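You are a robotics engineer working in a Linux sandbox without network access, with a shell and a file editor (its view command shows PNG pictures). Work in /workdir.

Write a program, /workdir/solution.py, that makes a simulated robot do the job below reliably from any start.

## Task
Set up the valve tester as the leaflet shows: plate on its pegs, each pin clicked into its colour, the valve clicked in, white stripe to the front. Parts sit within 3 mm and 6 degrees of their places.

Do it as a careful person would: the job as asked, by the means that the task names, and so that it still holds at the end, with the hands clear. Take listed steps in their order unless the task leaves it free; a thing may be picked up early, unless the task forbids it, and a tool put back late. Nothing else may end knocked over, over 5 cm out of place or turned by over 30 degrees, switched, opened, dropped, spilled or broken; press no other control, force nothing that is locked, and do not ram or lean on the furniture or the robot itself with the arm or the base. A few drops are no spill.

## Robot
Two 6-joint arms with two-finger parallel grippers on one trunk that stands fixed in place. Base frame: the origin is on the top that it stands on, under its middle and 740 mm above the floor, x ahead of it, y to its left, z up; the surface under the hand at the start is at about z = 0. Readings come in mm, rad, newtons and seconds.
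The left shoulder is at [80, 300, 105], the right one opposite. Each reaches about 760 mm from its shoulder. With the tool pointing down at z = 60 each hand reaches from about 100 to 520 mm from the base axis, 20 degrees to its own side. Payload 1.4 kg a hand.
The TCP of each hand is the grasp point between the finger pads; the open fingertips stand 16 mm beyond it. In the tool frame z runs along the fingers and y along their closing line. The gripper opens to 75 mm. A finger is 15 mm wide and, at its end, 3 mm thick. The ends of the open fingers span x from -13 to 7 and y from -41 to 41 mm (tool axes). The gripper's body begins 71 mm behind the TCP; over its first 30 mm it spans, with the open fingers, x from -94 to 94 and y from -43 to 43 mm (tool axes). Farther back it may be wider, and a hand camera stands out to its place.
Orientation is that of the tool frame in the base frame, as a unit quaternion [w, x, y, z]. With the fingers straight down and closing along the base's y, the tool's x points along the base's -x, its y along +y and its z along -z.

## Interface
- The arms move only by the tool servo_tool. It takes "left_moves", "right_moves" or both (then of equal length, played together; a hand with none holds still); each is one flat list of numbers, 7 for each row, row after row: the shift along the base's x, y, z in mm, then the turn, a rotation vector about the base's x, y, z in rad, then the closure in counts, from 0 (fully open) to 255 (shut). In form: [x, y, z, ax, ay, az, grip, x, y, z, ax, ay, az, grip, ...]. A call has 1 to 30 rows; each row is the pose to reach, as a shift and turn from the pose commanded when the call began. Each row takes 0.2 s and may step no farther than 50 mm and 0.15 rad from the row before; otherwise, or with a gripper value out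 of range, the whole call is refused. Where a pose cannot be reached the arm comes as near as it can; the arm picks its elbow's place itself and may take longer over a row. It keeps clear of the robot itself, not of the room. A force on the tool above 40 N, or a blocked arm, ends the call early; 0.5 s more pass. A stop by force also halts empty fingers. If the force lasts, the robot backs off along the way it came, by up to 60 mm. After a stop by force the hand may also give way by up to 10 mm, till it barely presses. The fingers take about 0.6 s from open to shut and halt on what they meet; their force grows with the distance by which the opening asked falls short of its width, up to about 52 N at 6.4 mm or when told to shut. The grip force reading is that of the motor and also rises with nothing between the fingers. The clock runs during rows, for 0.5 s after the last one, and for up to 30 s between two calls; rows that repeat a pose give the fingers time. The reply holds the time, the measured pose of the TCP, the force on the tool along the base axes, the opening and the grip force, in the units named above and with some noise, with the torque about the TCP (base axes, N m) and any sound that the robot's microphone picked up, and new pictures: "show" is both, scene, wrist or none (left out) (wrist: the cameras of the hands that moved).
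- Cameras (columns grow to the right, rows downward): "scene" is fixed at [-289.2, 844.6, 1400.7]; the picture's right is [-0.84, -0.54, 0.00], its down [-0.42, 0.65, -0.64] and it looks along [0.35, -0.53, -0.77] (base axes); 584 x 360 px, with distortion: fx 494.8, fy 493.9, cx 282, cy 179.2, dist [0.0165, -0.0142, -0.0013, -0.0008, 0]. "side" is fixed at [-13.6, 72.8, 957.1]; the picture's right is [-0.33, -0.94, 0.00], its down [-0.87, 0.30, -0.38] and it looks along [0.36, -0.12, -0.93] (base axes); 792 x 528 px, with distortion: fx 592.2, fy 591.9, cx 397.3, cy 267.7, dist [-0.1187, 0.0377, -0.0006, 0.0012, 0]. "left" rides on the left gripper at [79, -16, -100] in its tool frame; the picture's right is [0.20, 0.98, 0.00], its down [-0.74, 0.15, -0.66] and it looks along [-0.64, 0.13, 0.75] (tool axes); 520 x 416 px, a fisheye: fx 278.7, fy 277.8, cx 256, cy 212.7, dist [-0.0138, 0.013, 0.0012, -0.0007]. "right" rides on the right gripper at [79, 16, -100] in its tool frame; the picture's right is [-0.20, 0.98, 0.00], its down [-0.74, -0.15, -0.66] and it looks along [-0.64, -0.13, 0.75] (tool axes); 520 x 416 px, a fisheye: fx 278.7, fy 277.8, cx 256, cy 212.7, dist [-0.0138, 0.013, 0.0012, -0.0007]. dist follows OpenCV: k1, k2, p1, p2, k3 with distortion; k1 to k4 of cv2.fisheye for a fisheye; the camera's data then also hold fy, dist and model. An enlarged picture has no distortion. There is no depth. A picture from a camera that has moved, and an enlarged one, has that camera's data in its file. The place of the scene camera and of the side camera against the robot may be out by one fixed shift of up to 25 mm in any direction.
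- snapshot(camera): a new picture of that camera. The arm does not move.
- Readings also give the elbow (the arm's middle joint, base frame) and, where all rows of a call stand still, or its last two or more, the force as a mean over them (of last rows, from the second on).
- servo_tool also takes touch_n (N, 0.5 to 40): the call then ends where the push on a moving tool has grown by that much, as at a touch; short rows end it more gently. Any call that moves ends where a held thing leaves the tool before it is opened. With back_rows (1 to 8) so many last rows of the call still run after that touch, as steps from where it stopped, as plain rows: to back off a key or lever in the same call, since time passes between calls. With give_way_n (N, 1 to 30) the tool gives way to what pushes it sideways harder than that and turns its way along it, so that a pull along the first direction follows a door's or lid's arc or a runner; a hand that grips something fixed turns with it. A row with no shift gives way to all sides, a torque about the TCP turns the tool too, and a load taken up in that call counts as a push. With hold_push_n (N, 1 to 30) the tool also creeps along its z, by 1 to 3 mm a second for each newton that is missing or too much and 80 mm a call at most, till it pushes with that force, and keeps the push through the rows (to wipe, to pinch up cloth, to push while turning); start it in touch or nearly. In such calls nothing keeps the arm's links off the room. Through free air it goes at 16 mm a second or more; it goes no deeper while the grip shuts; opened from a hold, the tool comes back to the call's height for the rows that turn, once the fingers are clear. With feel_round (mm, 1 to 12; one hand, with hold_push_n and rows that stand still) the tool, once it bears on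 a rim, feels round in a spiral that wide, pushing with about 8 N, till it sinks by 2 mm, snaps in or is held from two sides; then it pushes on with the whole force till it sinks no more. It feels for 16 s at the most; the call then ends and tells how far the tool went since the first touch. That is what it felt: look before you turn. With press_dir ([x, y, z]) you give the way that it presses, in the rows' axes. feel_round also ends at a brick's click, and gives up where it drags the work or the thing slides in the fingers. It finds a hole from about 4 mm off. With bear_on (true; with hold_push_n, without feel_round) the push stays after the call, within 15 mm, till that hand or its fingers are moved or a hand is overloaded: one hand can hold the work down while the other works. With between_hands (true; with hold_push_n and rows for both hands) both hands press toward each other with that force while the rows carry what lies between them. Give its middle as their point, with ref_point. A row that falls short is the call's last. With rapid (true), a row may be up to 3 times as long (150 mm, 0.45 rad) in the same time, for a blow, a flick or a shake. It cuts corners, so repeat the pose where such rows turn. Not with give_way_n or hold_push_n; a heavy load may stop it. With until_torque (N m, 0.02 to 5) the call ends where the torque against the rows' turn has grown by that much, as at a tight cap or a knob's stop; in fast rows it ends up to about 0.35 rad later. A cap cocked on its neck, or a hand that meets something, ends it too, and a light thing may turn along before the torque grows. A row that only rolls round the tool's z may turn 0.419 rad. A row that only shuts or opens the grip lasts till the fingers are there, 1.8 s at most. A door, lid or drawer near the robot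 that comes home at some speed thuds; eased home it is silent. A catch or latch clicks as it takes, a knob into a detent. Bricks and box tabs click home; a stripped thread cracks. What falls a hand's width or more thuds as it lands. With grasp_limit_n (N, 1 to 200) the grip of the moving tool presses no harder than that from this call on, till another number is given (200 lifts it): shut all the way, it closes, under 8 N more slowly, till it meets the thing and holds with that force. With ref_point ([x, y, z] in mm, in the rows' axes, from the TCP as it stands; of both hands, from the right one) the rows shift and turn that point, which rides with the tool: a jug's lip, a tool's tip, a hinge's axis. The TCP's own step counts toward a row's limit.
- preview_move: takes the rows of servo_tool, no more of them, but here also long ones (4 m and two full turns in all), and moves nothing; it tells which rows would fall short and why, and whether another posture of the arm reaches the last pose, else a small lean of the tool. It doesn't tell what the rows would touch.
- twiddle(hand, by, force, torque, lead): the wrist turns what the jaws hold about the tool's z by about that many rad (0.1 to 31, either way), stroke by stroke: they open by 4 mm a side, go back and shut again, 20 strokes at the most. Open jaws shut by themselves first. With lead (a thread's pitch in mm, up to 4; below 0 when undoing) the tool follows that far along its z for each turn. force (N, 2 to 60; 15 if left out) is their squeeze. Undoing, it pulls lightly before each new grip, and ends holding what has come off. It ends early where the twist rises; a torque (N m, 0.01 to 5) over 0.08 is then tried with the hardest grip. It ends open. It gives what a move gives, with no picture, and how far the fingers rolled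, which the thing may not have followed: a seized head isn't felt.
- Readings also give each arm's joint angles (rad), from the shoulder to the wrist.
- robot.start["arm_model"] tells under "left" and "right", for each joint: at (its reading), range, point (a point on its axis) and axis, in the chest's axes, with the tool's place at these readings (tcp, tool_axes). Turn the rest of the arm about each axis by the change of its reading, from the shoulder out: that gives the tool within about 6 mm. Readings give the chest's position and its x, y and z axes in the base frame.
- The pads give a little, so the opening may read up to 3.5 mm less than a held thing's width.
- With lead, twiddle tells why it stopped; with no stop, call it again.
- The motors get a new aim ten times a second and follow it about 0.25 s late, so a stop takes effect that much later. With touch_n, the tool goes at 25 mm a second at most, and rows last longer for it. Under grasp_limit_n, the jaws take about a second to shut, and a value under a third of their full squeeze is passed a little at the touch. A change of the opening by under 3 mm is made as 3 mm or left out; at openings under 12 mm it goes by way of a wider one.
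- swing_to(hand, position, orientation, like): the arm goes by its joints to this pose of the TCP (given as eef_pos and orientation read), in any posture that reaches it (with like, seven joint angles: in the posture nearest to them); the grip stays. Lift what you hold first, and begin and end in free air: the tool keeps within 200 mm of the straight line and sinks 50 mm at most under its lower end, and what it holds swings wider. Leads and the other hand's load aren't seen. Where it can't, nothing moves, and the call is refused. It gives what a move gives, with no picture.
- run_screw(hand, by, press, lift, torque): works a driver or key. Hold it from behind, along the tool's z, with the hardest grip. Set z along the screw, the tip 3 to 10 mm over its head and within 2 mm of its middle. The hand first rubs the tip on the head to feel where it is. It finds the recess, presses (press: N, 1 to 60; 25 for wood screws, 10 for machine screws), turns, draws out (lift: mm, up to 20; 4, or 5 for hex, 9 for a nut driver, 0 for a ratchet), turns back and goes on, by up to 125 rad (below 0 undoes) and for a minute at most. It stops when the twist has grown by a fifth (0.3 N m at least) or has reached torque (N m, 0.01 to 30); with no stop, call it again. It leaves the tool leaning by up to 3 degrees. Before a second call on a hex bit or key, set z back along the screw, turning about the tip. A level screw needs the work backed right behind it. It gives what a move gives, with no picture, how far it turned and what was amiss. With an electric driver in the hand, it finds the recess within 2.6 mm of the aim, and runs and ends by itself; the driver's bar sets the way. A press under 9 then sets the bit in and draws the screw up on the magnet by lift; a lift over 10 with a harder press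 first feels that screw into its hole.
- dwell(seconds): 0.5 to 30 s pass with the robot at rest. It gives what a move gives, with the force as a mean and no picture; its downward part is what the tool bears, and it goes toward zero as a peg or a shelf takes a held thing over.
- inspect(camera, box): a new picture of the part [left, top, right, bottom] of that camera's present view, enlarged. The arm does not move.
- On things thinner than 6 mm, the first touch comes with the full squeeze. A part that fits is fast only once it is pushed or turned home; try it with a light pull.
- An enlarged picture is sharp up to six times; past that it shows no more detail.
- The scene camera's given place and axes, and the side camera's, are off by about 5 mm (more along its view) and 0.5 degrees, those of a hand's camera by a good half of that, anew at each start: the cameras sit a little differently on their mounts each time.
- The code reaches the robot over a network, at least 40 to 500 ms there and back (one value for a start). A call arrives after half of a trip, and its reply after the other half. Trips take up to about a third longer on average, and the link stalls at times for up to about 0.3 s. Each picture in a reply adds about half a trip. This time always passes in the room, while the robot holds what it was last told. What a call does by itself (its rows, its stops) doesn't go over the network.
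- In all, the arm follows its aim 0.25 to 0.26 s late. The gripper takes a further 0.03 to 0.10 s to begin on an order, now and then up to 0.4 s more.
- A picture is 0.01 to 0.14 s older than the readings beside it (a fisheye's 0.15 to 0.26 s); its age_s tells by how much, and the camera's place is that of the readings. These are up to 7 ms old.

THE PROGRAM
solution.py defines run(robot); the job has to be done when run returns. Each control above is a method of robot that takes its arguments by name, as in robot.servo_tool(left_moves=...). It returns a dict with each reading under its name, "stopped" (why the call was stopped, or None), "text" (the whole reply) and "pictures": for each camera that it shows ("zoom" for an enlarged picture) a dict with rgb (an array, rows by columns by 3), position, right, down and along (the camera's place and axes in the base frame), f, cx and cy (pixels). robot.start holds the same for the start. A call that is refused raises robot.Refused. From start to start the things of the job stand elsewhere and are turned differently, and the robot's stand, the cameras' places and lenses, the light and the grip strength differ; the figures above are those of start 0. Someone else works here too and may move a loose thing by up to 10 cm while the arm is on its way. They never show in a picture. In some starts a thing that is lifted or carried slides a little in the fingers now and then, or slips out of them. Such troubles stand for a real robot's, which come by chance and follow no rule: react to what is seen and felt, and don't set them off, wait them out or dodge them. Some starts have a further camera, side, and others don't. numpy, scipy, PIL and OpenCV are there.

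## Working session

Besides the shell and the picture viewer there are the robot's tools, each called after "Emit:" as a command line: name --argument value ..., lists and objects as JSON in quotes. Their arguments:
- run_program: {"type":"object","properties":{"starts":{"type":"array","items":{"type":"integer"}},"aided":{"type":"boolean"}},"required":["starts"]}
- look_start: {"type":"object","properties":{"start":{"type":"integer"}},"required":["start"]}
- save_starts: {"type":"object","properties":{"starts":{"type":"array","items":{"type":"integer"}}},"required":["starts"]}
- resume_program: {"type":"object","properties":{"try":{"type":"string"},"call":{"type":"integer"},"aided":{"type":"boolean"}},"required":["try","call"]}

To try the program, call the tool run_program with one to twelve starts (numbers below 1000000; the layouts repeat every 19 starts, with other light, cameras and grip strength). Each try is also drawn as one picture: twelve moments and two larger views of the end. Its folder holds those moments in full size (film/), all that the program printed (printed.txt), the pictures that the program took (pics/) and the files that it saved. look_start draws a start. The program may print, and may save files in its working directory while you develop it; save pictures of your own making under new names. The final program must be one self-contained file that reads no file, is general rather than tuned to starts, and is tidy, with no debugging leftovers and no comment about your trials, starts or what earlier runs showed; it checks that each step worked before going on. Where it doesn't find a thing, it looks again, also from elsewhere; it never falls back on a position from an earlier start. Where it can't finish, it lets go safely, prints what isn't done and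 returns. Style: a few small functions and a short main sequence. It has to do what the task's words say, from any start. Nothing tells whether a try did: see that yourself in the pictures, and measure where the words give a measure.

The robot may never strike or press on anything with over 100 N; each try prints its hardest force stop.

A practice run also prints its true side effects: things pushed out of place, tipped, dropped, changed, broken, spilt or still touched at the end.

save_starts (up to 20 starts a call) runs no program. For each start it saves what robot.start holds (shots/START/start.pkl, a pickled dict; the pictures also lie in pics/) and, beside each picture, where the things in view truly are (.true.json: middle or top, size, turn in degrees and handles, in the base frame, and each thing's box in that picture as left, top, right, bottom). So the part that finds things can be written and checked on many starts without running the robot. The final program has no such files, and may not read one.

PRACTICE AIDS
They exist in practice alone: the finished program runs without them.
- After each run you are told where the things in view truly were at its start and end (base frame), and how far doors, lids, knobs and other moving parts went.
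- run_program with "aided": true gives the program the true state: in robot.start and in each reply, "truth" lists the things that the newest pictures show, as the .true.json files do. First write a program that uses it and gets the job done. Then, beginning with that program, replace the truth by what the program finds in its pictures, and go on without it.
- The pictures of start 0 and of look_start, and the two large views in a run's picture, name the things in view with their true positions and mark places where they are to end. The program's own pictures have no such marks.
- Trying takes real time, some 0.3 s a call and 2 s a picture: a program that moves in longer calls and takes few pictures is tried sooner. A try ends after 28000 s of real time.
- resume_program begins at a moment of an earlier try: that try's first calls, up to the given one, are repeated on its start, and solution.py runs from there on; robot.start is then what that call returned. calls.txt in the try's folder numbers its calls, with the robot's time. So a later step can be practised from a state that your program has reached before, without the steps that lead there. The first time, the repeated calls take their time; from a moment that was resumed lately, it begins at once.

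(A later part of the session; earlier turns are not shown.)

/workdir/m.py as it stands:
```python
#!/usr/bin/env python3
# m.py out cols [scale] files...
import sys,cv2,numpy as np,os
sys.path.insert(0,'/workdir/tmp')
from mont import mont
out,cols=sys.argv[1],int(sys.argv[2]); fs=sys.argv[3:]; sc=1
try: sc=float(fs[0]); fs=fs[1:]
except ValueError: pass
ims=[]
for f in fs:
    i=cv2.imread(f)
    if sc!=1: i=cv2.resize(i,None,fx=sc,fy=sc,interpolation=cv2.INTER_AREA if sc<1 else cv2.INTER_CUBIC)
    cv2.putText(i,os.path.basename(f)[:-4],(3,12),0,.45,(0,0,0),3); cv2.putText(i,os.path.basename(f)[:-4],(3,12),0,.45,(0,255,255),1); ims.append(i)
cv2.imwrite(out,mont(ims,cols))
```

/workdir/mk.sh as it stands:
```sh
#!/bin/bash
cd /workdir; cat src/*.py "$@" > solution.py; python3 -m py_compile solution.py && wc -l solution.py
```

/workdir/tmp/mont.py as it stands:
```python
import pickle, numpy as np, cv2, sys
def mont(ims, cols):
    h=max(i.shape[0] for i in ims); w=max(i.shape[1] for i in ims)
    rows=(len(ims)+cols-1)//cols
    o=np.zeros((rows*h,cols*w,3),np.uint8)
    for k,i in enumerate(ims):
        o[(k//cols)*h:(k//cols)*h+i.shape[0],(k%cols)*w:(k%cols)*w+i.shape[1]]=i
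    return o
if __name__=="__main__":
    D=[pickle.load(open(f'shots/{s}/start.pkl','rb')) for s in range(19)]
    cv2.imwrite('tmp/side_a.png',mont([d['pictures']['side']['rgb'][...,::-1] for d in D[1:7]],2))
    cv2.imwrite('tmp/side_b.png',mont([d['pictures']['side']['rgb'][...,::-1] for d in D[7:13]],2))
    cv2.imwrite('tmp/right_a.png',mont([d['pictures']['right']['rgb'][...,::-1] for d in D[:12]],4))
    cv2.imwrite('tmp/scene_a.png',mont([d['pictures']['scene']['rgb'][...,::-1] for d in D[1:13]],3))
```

```bash
cd /workdir; for s in 96 104; do grep -A40 CRASH runs/015_start$s/out.txt | grep -v '\^\|_time\|in g$' | tail -5 | cut -c1-160; done; sed -n '/===== plate/,$p' runs/015_start96/out.txt | cut -c1-170 | head -48; ./m.py tmp/a.png 4 0.7 $(ls runs/015_start96/o*.jpg|head -16 | tail -12)
```

```text
    clear_hands(bench)
  File "solution.py", line 1029, in clear_hands
    lay_down(bench, arm, arm.load.origin)
  File "solution.py", line 956, in lay_down
    bench.go(arm, raised(tool, LIFT))
  File "solution.py", line 379, in follow
    self.play(change(self.reading(), self.forward(self.motor_angles(path[first:first + 30]))))
  File "solution.py", line 372, in play
    Arm.latest = self.robot.servo_tool(**{self.side + "_moves": moves}, **options)
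    r = f(**k); _N[0] += 1
[36 67s] ===== plate
[41 83s]   seen black pin v16 0.26 [ 405.3 -102.    17.1] z-axis [   1. -100.    0.] hd -90
[41 83s] survey (20, 0) 4.8s cups [(273, -208), (272, -259)]
[45 96s] survey (-110, 130) 3.6s cups [(273, -208), (272, -259)]
[50 112s]   seen red pin v20 0.59 [ 274.9 -208.2   31.1] z-axis [ -0.  -0. 100.] hd 0
[50 112s]   seen yellow pin v20 0.50 [ 304.4 -178.8   16.9] z-axis [86. 50. -0.] hd 30
[50 112s]   seen green pin v20 0.65 [ 268.5 -134.5   17.1] z-axis [-50. -86.   0.] hd -120
[50 112s]   seen black pin v20 0.30 [ 265.3 -135.6   17.1] z-axis [36. 93. -0.] hd 69
[50 112s] survey (-110, -130) 4.9s cups [(272, -259), (275, -208)]
[54 124s]   seen blue pin v22 0.43 [ 294.3 -243.1   16.4] z-axis [58. 81. -0.] hd 54
[54 124s]   seen red pin v22 0.64 [ 273.2 -209.4   32. ] z-axis [ -0.   0. 100.] hd -0
[54 124s]   seen yellow pin v22 0.69 [ 300.4 -185.5   17.6] z-axis [78. 62.  0.] hd 38
[54 124s]   seen green pin v22 0.81 [ 266.9 -136.4   17.4] z-axis [-51. -86.   0.] hd -121
[54 124s]   seen black pin v22 0.59 [ 272.1 -259.1   31.7] z-axis [ -0.   0. 100.] hd -0
[54 124s]   seen valve v22 0.69 [ 402.3 -207.5   28.6] z-axis [ -0.   0. 100.] hd 24
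[54 124s] survey (10, -240) 6.0s cups [(273, -209), (272, -259)]
[59 140s]   seen plate v24 0.83 [335.7 297.4  10.3] z-axis [  0.  -1. 100.] hd -124
[59 140s]   seen black pin v24 0.27 [439.1 126.6  17.2] z-axis [ 52. -86.  -0.] hd -59
[59 140s] survey (30, 250) 5.7s cups [(273, -209), (272, -259)]
[63 152s]   seen plate v26 0.86 [334.8 297.5  10. ] z-axis [  0.  -1. 100.] hd -124
[63 152s] plan plate 0.3s left tool z [ -2. -33. -94.] x [  6.  94. -33.] grip [-2.5 -1.5 22.1] rest None
[63 152s] -- pick
   [66 164s] l n3 [0. 0. 0.] {'grasp_limit_n': 200} pos [346.2 306.9  67.8] F [-2.4 -1.8  0.6] w 34.1  
[69 166s]   fit pick [28] 0.09 moved [-0.4  0.4 -0.3  0.  -0.   0.1]
[69 166s] TROUBLE the plate has moved
   [72 175s] l n3 [0. 0. 0.]  pos [300.4 292.7 227.3] F [1.9 0.1 1.7] w 74.9  
[75 180s]   seen plate v29 0.75 [307.4 248.4   9.1] z-axis [ -1.  -1. 100.] hd -123
[75 180s]   seen red pin v29 0.32 [361.7 195.3  17.1] z-axis [-100.    1.    0.] hd 180
[75 180s]   seen black pin v29 0.28 [438.5 127.4  17.2] z-axis [ 52. -86.  -0.] hd -59
[75 180s] survey (30, 250) 4.8s cups [(273, -209), (272, -259)]
[79 191s]   seen plate v31 0.82 [307.4 248.5  10.3] z-axis [  0.  -1. 100.] hd -124
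[79 191s] plan plate 0.2s left tool z [-11. -31. -94.] x [ 30.  90. -33.] grip [-2.8 -0.8 22.1] rest None
[79 191s] -- pick
   [82 202s] l n3 [0. 0. 0.] {'grasp_limit_n': 200} pos [321.3 255.7  68.2] F [-1.4  0.   0.9] w 34.1  
[85 204s]   fit pick [33] 0.87 moved [ 1.7 -2.3  1.  -0.5 -0.7 -0.1]
[91 212s]   fit pick [34] 0.84 moved [-0.5 -0.6 -0.2  0.   0.  -0.1]
   [94 216s] l n3 [0. 0. 0.]  pos [323.  251.4  33.6] F [-0.8  1.   1.6] w 14.9  
[95 218s] -- insert
[102 236s]   fit measure ['l35 0.34 [-3.7 -2.4 -1.5]', 'r36 0.22 [-1.5  1.2  0.2]'] 0.63 moved [ 1.3  1.7  0.1  0.   0.  -0. ]
[102 236s]      off [ 3.9  3.5 24.6  0.4  0.2  0.2]
[102 236s] -- line_up
[105 238s]   fit measure ['l37 0.28 [ 0.1  0.6 -1.1]', 'r38 0.24 [ 0.2  0.2 -0.5]'] 0.62 moved [ 0.1 -0.2  0.5 -0.  -0.  -0.1]
[105 238s]      off [ 1.6 -0.7 13.3  0.3  0.3 -0.4]
[108 242s]   fit measure ['l39 0.32 [-4.8 -0.7 -3.6]', 'r40 0.26 [-0.6 -0.1  0.5]'] 0.60 moved [ 0.3  0.1 -0.5  0.  -0.1  0.1]
[108 242s]      off [ 5.7 -0.6 17.4  0.1 -0.1 -0.1]
[115 252s]      blocked at [-1.7  0.3  7.4]
[117 252s]   fit measure ['l41 0.27 [-0.2 -0.7 -1.7]', 'r42 0.21 [ 0.4  0.5 -0.4]'] 0.60 moved [-0.   0.3  0.2 -0.  -0.5  0.2]
[117 252s]      off [-1.4  1.9 21.6  0.9  0.7  0.1]
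```

View /workdir/tmp/a.png

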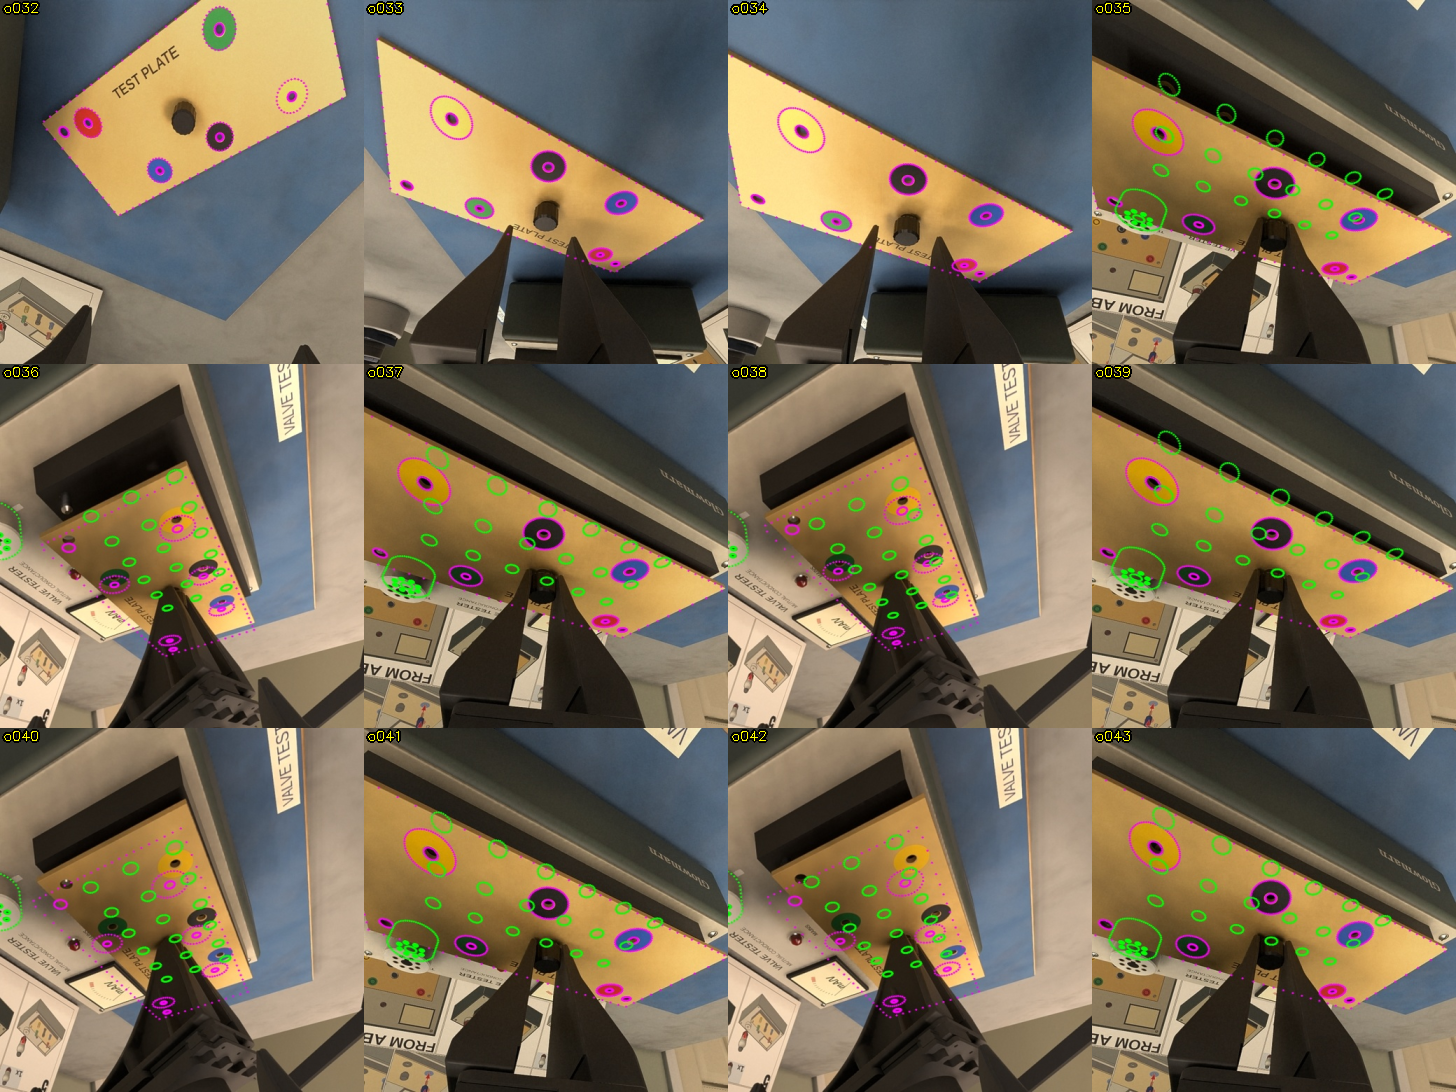

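```bash
cd /workdir; sed -n '/===== red/,$p' runs/015_start104/out.txt | grep -E "fit measure|off|blocked" | cut -c1-150 | head -14; sed -n '/===== blue/,$p' runs/015_start98/out.txt | grep -E "fit measure|off|blocked" | cut -c1-150 | head -14;  grep -E "inserted|fit <gen" runs/015_start{98,101,104}/out.txt | head -30 | cut -c1-170 | awk 'NR<=2 || /101|104/' | head -8; tail -3 runs/015_start104/out.txt | cut -c1-200; grep -B3 "end;" runs/015_start96/out.txt | cut -c1-250
```

```text
[184 372s]   fit measure ['r60 0.99 [-0.  -0.4 -0.9]', 'l61 0.99 [-2.1 -0.7 -0.7]'] 0.34 moved [-0.3 -0.9  0.6  1.  -0.  -0. ]
[184 372s]      off [ 0.2 -0.2 28.7  0.8  0.2  0.3]
[189 378s]      blocked at [ 0.7 -0.8 22.9]
[191 378s]   fit measure ['r62 0.99 [ 0.7 -0.4 -0.8]', 'l63 0.99 [ 0.  -0.4 -0.2]'] 0.34 moved [-0.6 -0.3  0.2  0.9  0.   0. ]
[191 378s]      off [ 0.1 -0.3 45.1  2.1  0.1  0.2]
[195 382s]      blocked at [ 0.2 -1.  39.3]
[197 382s]   fit measure ['r64 0.99 [ 1.1  0.3 -1. ]', 'l65 0.97 [ 0.  -0.  -0.2]'] 0.36 moved [ 0.2 -0.3 -0.1  0.9  0.3  0. ]
[197 382s]      off [ 0.2 -1.4 61.   2.1  0.4 -0.1]
[200 385s]      blocked at [ 1.4 -0.3 41. ]
[202 385s]   fit measure ['r66 0.99 [ 0.6  0.3 -1.2]', 'l67 0.97 [-0.2  0.1 -0.3]'] 0.36 moved [ 0.   0.2 -0.2  0.6 -0.  -0. ]
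[202 385s]      off [ 1.4 -0.2 62.9  1.7  0.7  0. ]
[205 389s]      blocked at [ 1.2 -0.3 47.8]
[207 389s]   fit measure ['r68 0.99 [ 0.6 -0.  -0.9]', 'l69 0.99 [ 0.  -0.1 -0. ]'] 0.32 moved [-0.  -0.2  0.2  0.6 -0.1 -0. ]
[207 389s]      off [ 1.1 -0.3 69.9  1.7  0.2  0.2]
[334 530s]   fit measure ['r98 0.99 [-0.7  1.7  0.9]', 'l99 0.65 [-2.  -0.6 -0.1]'] 0.15 moved [-1.7  0.1  0.1  0.1 -0.3  0. ]
[334 530s]      off [-2.1 -2.1 28.7 -0.3  0.1  0.2]
[339 534s]      blocked at [-1.6 -1.6 26. ]
[341 534s]   fit measure ['r100 1.00 [-0.6 -0.3  0.3]', 'l101 0.65 [ 0.1 -0.  -0.1]'] 0.15 moved [-0.6  0.1  0.2  0.3 -0.4 -0. ]
[341 534s]      off [-2.  -1.1 48.4  0.6 -0.6  0.2]
[345 540s]      blocked at [-0.8 -0.  24.4]
[347 540s]   fit measure ['r102 1.00 [ 0.  -0.1  0.3]', 'l103 0.65 [ 0.1 -0.1 -0. ]'] 0.16 moved [-0.2  0.1  0.1 -0.5 -0.2  0. ]
[347 540s]      off [-1.2  0.  46.3 -1.  -0.3 -0.2]
[357 551s]      blocked at [ 0.3 -0.3 14.1]
[368 563s]      blocked at [-0.7 -0.2 18.1]
[370 563s]   fit measure ['r104 1.00 [ 0.4 -0.5  0.6]', 'l105 0.63 [ 0.   0.1 -0.2]'] 0.15 moved [-0.2 -0.3  0.6 -0.1 -0.   0. ]
[370 563s]      off [-1.5 -0.1 40.2  0.1  0.2 -0. ]
[374 567s]   fit measure ['r106 0.88 [-0.1 -0.2  0.8]', 'l107 0.59 [-0.1 -0.1  0. ]'] 0.16 moved [ 0.5 -0.1  0.2 -0.2 -0.   0. ]
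[374 567s]      off [-0.2  0.3 16.  -1.   0.4  0. ]
runs/015_start98/out.txt:[305 466s]   fit <genexpr> ['l90 0.23 [0.3 0.1 0.5]', 'r91 0.29 [2.  2.7 2.8]'] 0.62 moved [-0.1  0.2 -0.2  0.2  0.1 -0.2]
runs/015_start98/out.txt:[305 466s]   fit <genexpr> ['l90 0.23 [0.3 0.1 0.5]', 'r91 0.29 [2.  2.7 2.8]'] 0.62 moved [-0.7  0.3 -4.6  0.3  0.5 -0.1]
runs/015_start101/out.txt:[146 277s]   fit <genexpr> ['l48 0.20 [1.5 2.4 0.3]', 'r49 0.21 [ 0.3 -0.4 -0.3]'] 0.36 moved [-1.5 -2.5 -1.3 -0.4 -1.4  0.3]
runs/015_start101/out.txt:[146 277s]   fit <genexpr> ['l48 0.20 [1.5 2.4 0.3]', 'r49 0.21 [ 0.3 -0.4 -0.3]'] 0.40 moved [-1.5 -2.1  0.5 -0.1 -1.5  0.5]
runs/015_start101/out.txt:[146 277s] inserted [-1.5 -2.1  5.5 -0.1 -1.5  0.5]
runs/015_start101/out.txt:[413 1201s]   fit <genexpr> ['l154 0.25 [-0.5  1.1 -2.2]', 'r155 0.18 [-1.8 -0.5  0.4]'] 0.56 moved [ 0.2  0.   0.6 -0.1  0.1  1. ]
runs/015_start101/out.txt:[413 1201s]   fit <genexpr> ['l154 0.25 [-0.5  1.1 -2.2]', 'r155 0.18 [-1.8 -0.5  0.4]'] 0.53 moved [ 0.3 -0.4 -2.9 -0.2 -0.6 -0.5]
runs/015_start101/out.txt:[413 1201s] inserted [ 0.2  0.   0.6 -0.1  0.1  1. ]
Refused: row 1 steps farther than a row can; nothing moved

[221 402s] end; pictures 73 cpu 69
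Refused: row 1 steps farther than a row can; nothing moved

[456 641s] end; pictures 164 cpu 98
```

```bash
cd /workdir; cat > dev/e9.py <<'EOF'

def run(robot):
    np.set_printoptions(precision=1, suppress=True, linewidth=200)
    p0 = np.array(robot.start['right_eef_pos']); z = 0; q0 = np.array(robot.start['right_joint angles']); print(q0)
    for d in [-3] * 6 + [4] * 10 + [-4] * 9:
        r = robot.servo_tool(right_moves=[0, 0, d / 2, 0, 0, 0, 255, 0, 0, d, 0, 0, 0, 255, 0, 0, d, 0, 0, 0, 255]); z += d
        print(z, np.array(r['right_eef_pos']) - p0, np.array(r['right_ft_force']), ((np.array(r['right_joint angles']) - q0) * 1000).round()[[0, 1, 3, 4, 5]], [k for k in r if 'reach' in k] or '')
EOF
./mk.sh dev/e9.py; sed -n 175,186p runs/015_start104/calls.txt
```

```text
1066 solution.py
175 356.1 s servo_tool
176 357.5 s servo_tool
177 359.8 s servo_tool
178 364.5 s servo_tool
179 368.4 s servo_tool
180 369.8 s servo_tool
181 371.2 s servo_tool
182 372.2 s servo_tool
183 372.3 s inspect
184 372.6 s inspect
185 373.8 s servo_tool
186 374.8 s servo_tool
```

Emit:
resume_program --try "runs/015_start104" --call 182

```text
start 104: the program ran to its end; ended at 403 s after 25 calls; force stops 0; side effects: vtester red is still touched; picture: runs/016_start104/film.png
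truly, at the start (base frame, mm): punched test plate middle [307.0, 187.0, 21.0], turned -86.0 degrees; red pin middle [242.0, -305.0, 34.0], turned -90.0 degrees; blue pin middle [292.0, -330.0, 34.0], turned -90.0 degrees; black pin middle [242.0, -355.0, 34.0], turned -90.0 degrees; green pin middle [257.0, -241.0, 17.0], turned 69.0 degrees; yellow pin middle [292.0, -280.0, 34.0], turned -90.0 degrees; red based valve middle [372.0, -300.0, 67.0], turned -65.0 degrees; card valve tester middle [312.0, -75.0, 58.0], turned -90.0 degrees; blue job board middle [307.0, -75.0, 16.0], turned -90.0 degrees; valve tester leaflet middle [560.0, -75.0, 133.0], turned -90.0 degrees
truly, at the end (base frame, mm): punched test plate middle [274.0, -75.0, 105.0], turned -90.0 degrees; red pin middle [301.0, -11.0, 121.0], turned -30.0 degrees; blue pin middle [248.0, -36.0, 101.0], turned -44.0 degrees; black pin middle [242.0, -355.0, 34.0], turned -90.0 degrees; green pin middle [259.0, -239.0, 17.0], turned 35.0 degrees; yellow pin middle [292.0, -280.0, 34.0], turned -90.0 degrees; red based valve middle [372.0, -300.0, 67.0], turned -65.0 degrees; card valve tester middle [312.0, -75.0, 58.0], turned -90.0 degrees; blue job board middle [307.0, -75.0, 16.0], turned -90.0 degrees; valve tester leaflet middle [560.0, -75.0, 133.0], turned -90.0 degrees
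[1.  0.2 0.  1.5 1.1 1.9 0.9]
-3 [ 0.4  0.  -0.4] [0.2 1.6 1.9] [ 0.  0.  1. -3.  0.] 
-6 [ 1.2 -0.2 -3.6] [0.1 1.8 2.2] [ -1.   0.  14. -14.   0.] 
-9 [ 0.6 -0.9 -5.9] [-0.3 -0.2  0.9] [ -1.   0.  24. -21.   0.] 
-12 [ 0.5 -0.9 -5.9] [1.  0.8 1.1] [ -1.   0.  24. -21.   0.] 
-15 [ 0.5 -0.9 -5.9] [0.2 1.8 1.5] [ -1.   0.  24. -21.   0.] ['right hand out of reach, approached as far as the arm can']
-18 [ 1.4 -0.9 -8.4] [0.9 2.7 2. ] [ -3.   0.  33. -33.   0.] 
-14 [ 1.5 -0.9 -8.3] [-0.5  0.9  0.1] [ -3.   0.  33. -33.   0.] 
-10 [ 1.7 -1.  -7. ] [-1.9 -2.3 -2. ] [ -3.   0.  28. -27.   0.] 
-6 [ 2.  -0.8 -2.6] [-1.9 -2.8 -3.5] [ -5.   0.  10. -14.   0.] 
-2 [ 1.9 -0.9  1.4] [-2.3 -2.9 -2.7] [-5.  0. -7.  2.  0.] 
2 [ 1.9 -0.7  7. ] [-1.6 -3.3 -2.9] [ -3.   0. -28.  23.   0.] 
6 [ 1.4 -1.2 10.9] [-1.5 -3.  -3.2] [ -3.   0. -46.  39.   0.] 
10 [ 1.7 -0.9 16. ] [-2.7 -3.5 -2.6] [ -5.   2. -65.  55.   0.] 
14 [ 1.5 -1.3 20.4] [-2.  -4.1 -3.2] [ -5.   2. -84.  70.   0.] 
18 [ 1.4 -1.4 26.3] [-2.6 -4.8 -2.9] [  -5.    2. -107.   89.    0.] 
22 [ 1.2 -1.6 30.4] [-3.2 -3.5 -3. ] [  -5.    7. -130.  109.    0.] 
18 [ 1.1 -1.5 30. ] [-1.7 -1.7  0.4] [  -3.    7. -128.  109.    0.] 
14 [ 0.3 -2.  24.9] [0.5 1.5 2.7] [  -3.    7. -109.   96.    0.] 
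10 [ 0.7 -2.4 19.2] [1.5 2.7 2.8] [ -5.   6. -84.  77.   0.] 
6 [ 0.6 -2.1 15.3] [0.7 2.6 1.8] [ -3.   6. -70.  65.   0.] 
2 [ 0.8 -1.7 10.6] [0.5 2.7 1.7] [ -3.   6. -49.  48.   0.] 
-2 [ 1.  -1.6  6.4] [1.9 2.7 2.1] [ -3.   6. -34.  32.   0.] 
-6 [ 1.  -2.   0.8] [0.2 1.7 0.1] [ -5.   6. -13.  14.   0.] 
-10 [ 0.9 -1.9 -2.9] [1.6 2.6 2. ] [-5.  4.  5.  0.  0.] 
-14 [ 1.3 -2.1 -7.8] [1.  2.7 1.7] [ -5.   4.  24. -19.   0.]
```

```bash
cd /workdir && ls && wc -l src/*.py dev/*.py && cat mk.sh && cat src/00_head.py src/10_geom.py src/20_view.py src/22_fit.py
```

```text
__pycache__
dev
m.py
mk.sh
old
pics
runs
shots
solution.py
src
start0
tmp
   21 src/00_head.py
   92 src/10_geom.py
   75 src/20_view.py
   87 src/22_fit.py
  187 src/30_arm.py
  150 src/40_kit.py
   72 src/50_tester.py
  173 src/60_bench.py
   61 src/70_plan.py
  104 src/80_skills.py
   37 src/90_main.py
  108 dev/base.py
   21 dev/e1.py
   28 dev/e2.py
   22 dev/e3.py
   56 dev/e4.py
   49 dev/e5.py
   25 dev/e6.py
   38 dev/e7.py
   17 dev/e8.py
    7 dev/e9.py
   29 dev/errm.py
   20 dev/errm2.py
   31 dev/errm3.py
   28 dev/fake.py
   97 dev/harness.py
   51 dev/pnp.py
   16 dev/sum.py
   73 dev/tools.py
 1775 total
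#!/bin/bash
cd /workdir; cat src/*.py "$@" > solution.py; python3 -m py_compile solution.py && wc -l solution.py
"""Sets up the valve tester: plate on its pegs, pins in their colours, valve in its socket.

The hands' cameras first study the tester's jacks, which tells where the tester stands and how far
the arms are off their readings. Each part is then found, gripped and guided in while both hands'
cameras watch it. Lengths are in mm and angles in rad; a pose is a 4 x 4 matrix, or a stack of them.
"""
from itertools import combinations, permutations, product

import cv2
import numpy as np
from scipy.ndimage import gaussian_filter, maximum_filter, maximum_filter1d
from scipy.optimize import least_squares
from scipy.spatial.transform import Rotation

X, Y, Z = np.eye(3)
DEG = np.pi / 180


class Trouble(Exception):
    """A step did not work."""


# ---------------------------------------------------------------- geometry

def pose(shift=(0, 0, 0), turn=(0, 0, 0)):
    shift, turn = np.broadcast_arrays(shift, turn)
    T = np.zeros(shift.shape[:-1] + (4, 4))
    T[..., :3, :3] = Rotation.from_rotvec(np.array(turn, float).reshape(-1, 3)).as_matrix().reshape(*turn.shape, 3)
    T[..., :3, 3], T[..., 3, 3] = shift, 1
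    return T


def rot(axis, angle):
    return pose(turn=np.multiply.outer(angle, axis))


def place(T):
    return T[..., :3, 3]


def apply(T, points):
    points = np.asarray(points) @ np.swapaxes(T[..., :3, :3], -1, -2)
    return points + (place(T)[..., None, :] if points.ndim >= T.ndim > 2 else place(T))


def inv(T):
    return np.linalg.inv(T)


def length(v):
    return np.linalg.norm(v, axis=-1)


def unit(v):
    return v / (length(v)[..., None] + 1e-12)


def ramp(value, low, high):
    return np.clip((value - low) / (high - low), 0, 1)


def change(old, new):
    """Shift and turn, along the base axes, that take one pose to another."""
    turn = Rotation.from_matrix((new @ inv(old))[..., :3, :3]).as_rotvec()
    return np.concatenate([place(new) - place(old), turn], -1)


def changed(T, step):
    return pose(place(T) + step[..., :3], step[..., 3:]) @ pose(-place(T)) @ T


def raised(T, height):
    return pose(np.multiply.outer(height, Z)) @ T


def heading_of(v):
    return np.arctan2(v[..., 1], v[..., 0])


def hand_pose(point, heading, tilt):
    """Fingers down, then tilted so that they point towards the heading."""
    return pose(point) @ rot(Z, heading) @ rot(Y, np.pi - tilt)


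def every(*choices):
    """All combinations of the choices, as one array for each."""
    return np.array(list(product(*choices)), float).T


def prism(low, high, radius=0, half=(0, 0), at=(0, 0)):
    """An upright solid, a box widened by a radius, as its pose and its sizes."""
    return pose((*at, (low + high) / 2)), np.array([*half, (high - low) / 2, radius])


def placed(T, solids):
    return [(T @ middle, sizes) for middle, sizes in solids]


def gaps(points, solids):
    """How far each point is from the nearest solid."""
    nearest = np.full(points.shape[:-1], 1e3)
    for middle, sizes in solids:
        x, y, up = np.moveaxis(abs(apply(inv(middle), points)) - sizes[:3], -1, 0)
        out = np.hypot(np.maximum(x, 0), np.maximum(y, 0)) + np.minimum(np.maximum(x, y), 0) - sizes[3]
        gap = np.hypot(np.maximum(out, 0), np.maximum(up, 0)) + np.minimum(np.maximum(out, up), 0)
        nearest = np.minimum(nearest, gap)
    return nearest


def clearance(poses, balls, solids):
    """For each pose, how far its balls (x, y, z, radius) stay from the solids."""
    return (gaps(apply(poses, balls[:, :3]), solids) - balls[:, 3]).min(-1)


# ---------------------------------------------------------------- pictures

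class View:
    """An enlarged (pinhole) picture and the pose of its camera."""

    def __init__(self, picture, camera):
        self.rgb = np.asarray(picture["rgb"], np.float32)
        self.f, self.centre = picture["f"], np.array([picture["cx"], picture["cy"]])
        self.camera = camera

    def project(self, points):
        local = apply(inv(self.camera), points)
        return local[..., :2] / np.maximum(local[..., 2:], 1) * self.f + self.centre

    def on_level(self, pixels, z):
        rays = np.c_[(pixels - self.centre) / self.f, np.ones(len(pixels))] @ self.camera[:3, :3].T
        return place(self.camera) + rays * (z - self.camera[2, 3]) / np.minimum(rays[:, 2:], -1e-3)

    def colours(self, points):
        """The colours seen at a table of points; NaN outside the picture."""
        pixels = self.project(points).astype(np.float32)
        return cv2.remap(self.rgb, pixels, None, cv2.INTER_LINEAR, borderValue=(np.nan,) * 3)


def camera_pose(picture):
    axes = np.array([picture["right"], picture["down"], picture["along"]]).T
    return pose(picture["position"], Rotation.from_matrix(axes).as_rotvec())


def hsv(colours):
    return np.moveaxis(cv2.cvtColor(np.nan_to_num(colours) / 255, cv2.COLOR_RGB2HSV), -1, 0)


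def hue_paint(hue, leeway, saturation):
    """A paint tells how well colours suit it, from 0 to 1."""
    def paint(colours):
        h, s, v = hsv(colours)
        return (ramp(abs((h - hue + 180) % 360 - 180), 1.6 * leeway, leeway)
                * ramp(s, saturation - 0.08, saturation + 0.08) * ramp(v, 0.08, 0.14))
    return paint


def dark(colours):
    red, _, blue = np.moveaxis(np.nan_to_num(colours), -1, 0)
    return ramp(hsv(colours)[2], 0.45, 0.27) * ramp((blue - red) / (blue + red + 30), 0.18, 0.1)


def brass(colours):
    red, green, blue = np.moveaxis(np.nan_to_num(colours), -1, 0)
    return 0.25 + 0.75 * ramp((np.minimum(red, green) - blue) / (blue + red + 30), -0.04, 0.06)


def pale(colours):
    _, s, v = hsv(colours)
    return ramp(s, 0.42, 0.28) * ramp(v, 0.2, 0.35)


PAINTS = {"red": hue_paint(0, 16, 0.45), "yellow": hue_paint(47, 12, 0.62), "green": hue_paint(135, 30, 0.35),
          "blue": hue_paint(224, 10, 0.55), "black": dark}


def spots(views, paint, area, radius, most=3):
    """Where on a level table of points, 2 mm apart, the views show a patch of this paint; best first."""
    total, count = 0, 0.5
    for view in views:
        colours = view.colours(area)
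        inside = np.isfinite(colours[..., 0])
        suits = np.where(inside, paint(colours), 0)
        total = total + (gaussian_filter(suits, radius / 4) - 1.3 * gaussian_filter(suits, 1.3 * radius)) * inside
        count = count + inside
    clear = total / count
    peaks = (clear > max(0.1, 0.4 * clear.max())) & (clear == maximum_filter(clear, int(1.5 * radius)))
    return area[peaks][np.argsort(-clear[peaks])][:most]


# ---------------------------------------------------------------- fitting shapes to pictures
# A shape is a list of convex pieces, each as its corners and its paint (or None).

def lathe(profile, at=(0, 0)):
    """Corners of a round piece from its (radius, height) pairs."""
    angles = np.arange(0, 360, 10) * DEG
    return np.array([(at[0] + r * np.cos(a), at[1] + r * np.sin(a), z) for r, z in profile for a in angles])


def brick(*spans):
    return every(*spans).T


def outline(corners, eye):
    """Points along a piece's outline as seen from the eye, and unit steps out of it across the view."""
    sight = unit(corners.mean(0) - eye)
    right = unit(np.cross(sight, (0.6, 0.48, 0.64)))
    rays = (corners - eye) / ((corners - eye) @ sight)[:, None]
    flat = 300 * rays @ np.c_[right, np.cross(sight, right)]
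    loop = cv2.convexHull(flat.astype(np.float32), returnPoints=False).ravel()
    loop = np.r_[loop, loop[0]]
    run = np.r_[0, np.cumsum(np.linalg.norm(np.diff(flat[loop], axis=0), axis=1) + 1e-6)]
    count = int(np.clip(run[-1] / 2, 24, 80))
    places = np.interp((np.arange(count) + 0.5) / count * run[-1], run, np.arange(len(loop)))
    first = places.astype(int)
    a, b = corners[loop[first]], corners[loop[first + 1]]
    points = a + (b - a) * (places - first)[:, None]
    return points, unit(np.cross(b - a, points - eye))


def edges(shape, view, T, offsets):
    """For each outline point: how it moves across with the pose, and how clear an edge lies at each offset."""
    eye = apply(inv(T), view.camera[:3, 3])
    pixel = np.linalg.norm(eye) / view.f
    stride = int(round(max(1.2 * pixel / (offsets[1] - offsets[0]), 1)))
    wider = (np.arange(len(offsets) + 6 * stride) - 3 * stride) * (offsets[1] - offsets[0]) + offsets[0]
    levers, clearness = [], []
    for corners, paint in shape:
        points, out = outline(corners, eye)
        colours = view.colours(apply(T, points[:, None] + out[:, None] * wider[:, None]))

        def at(values, shift):
            return values[:, (3 + shift) * stride:][:, :len(offsets)]
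        jump = np.linalg.norm((colours[:, 2 * stride:] - colours[:, :-2 * stride])
                              / (colours[:, 2 * stride:] + colours[:, :-2 * stride] + 50), axis=2)
        jump = np.pad(np.nan_to_num(jump), ((0, 0), (stride, stride)))
        peaks = at(jump * (jump >= maximum_filter1d(jump, 2 * stride + 1)), 0)
        suits = 1
        if paint:
            suits = paint(colours)
            suits = np.maximum(at(suits, -2), at(suits, -3)) * (1 - 0.5 * at(suits, 2))
        levers.append(np.c_[out, np.cross(points, out)])
        clearness.append(suits * peaks**2 / (peaks**2 + 0.04**2))
    return np.vstack(levers), np.vstack(clearness)


def fit(shape, views, start, spread, reach=5.0):
    """The pose that lays a shape's outline on the edges seen, and the share of it that finds an edge.

    The spread tells how far the start may be out, along and about its own axes.
    """
    spread = np.maximum(spread, 1e-6)
    chance, step = np.random.default_rng(0), np.zeros(6)
    finest = max(1.0, *(4 * np.linalg.norm(v.camera[:3, 3] - start[:3, 3]) / v.f for v in views))
    for turn, reach in enumerate(np.geomspace(max(reach, finest), finest, 4)):
        offsets, T = np.linspace(-reach, reach, 61), start @ pose(step[:3], step[3:])
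        levers, clearness = map(np.vstack, zip(*(edges(shape, view, T, offsets) for view in views)))
        near = np.exp(-0.5 * (np.subtract.outer(offsets, offsets) / (reach / 10))**2)
        support = np.pad(np.minimum(clearness @ near, 1), ((0, 0), (1, 1)))

        def score(moves):
            columns = np.clip(np.rint(moves @ levers.T * 30 / reach).astype(int) + 31, 0, 62)
            return support[np.arange(len(levers)), columns].mean(1)
        move = np.zeros(6)
        for scale in (1.0, 0.5, 0.25) if turn == 0 else ():
            trials = move + chance.normal(size=(600, 6)) * spread * scale * (np.arange(600) > 0)[:, None]
            move = trials[np.argmax(score(trials) - 0.004 * ((trials / spread)**2).sum(1))]
        for width in reach * np.array([0.25, 0.2, 0.15, 0.12, 0.1, 0.1]):
            pull = clearness * np.exp(-0.5 * ((offsets - (levers @ move)[:, None]) / width)**2)
            targets, weights = pull @ offsets / (pull.sum(1) + 1e-9), pull.max(1) / (4 * width)**2
            move = np.linalg.solve(levers.T * weights @ levers + np.diag(spread**-2),
                                   levers.T * weights @ targets - step / spread**2)
        step = step + move
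    close = abs(offsets - (levers @ move)[:, None]) < 0.2 + reach / 4
    return start @ pose(step[:3], step[3:]), (clearness * close).max(1).mean()
```

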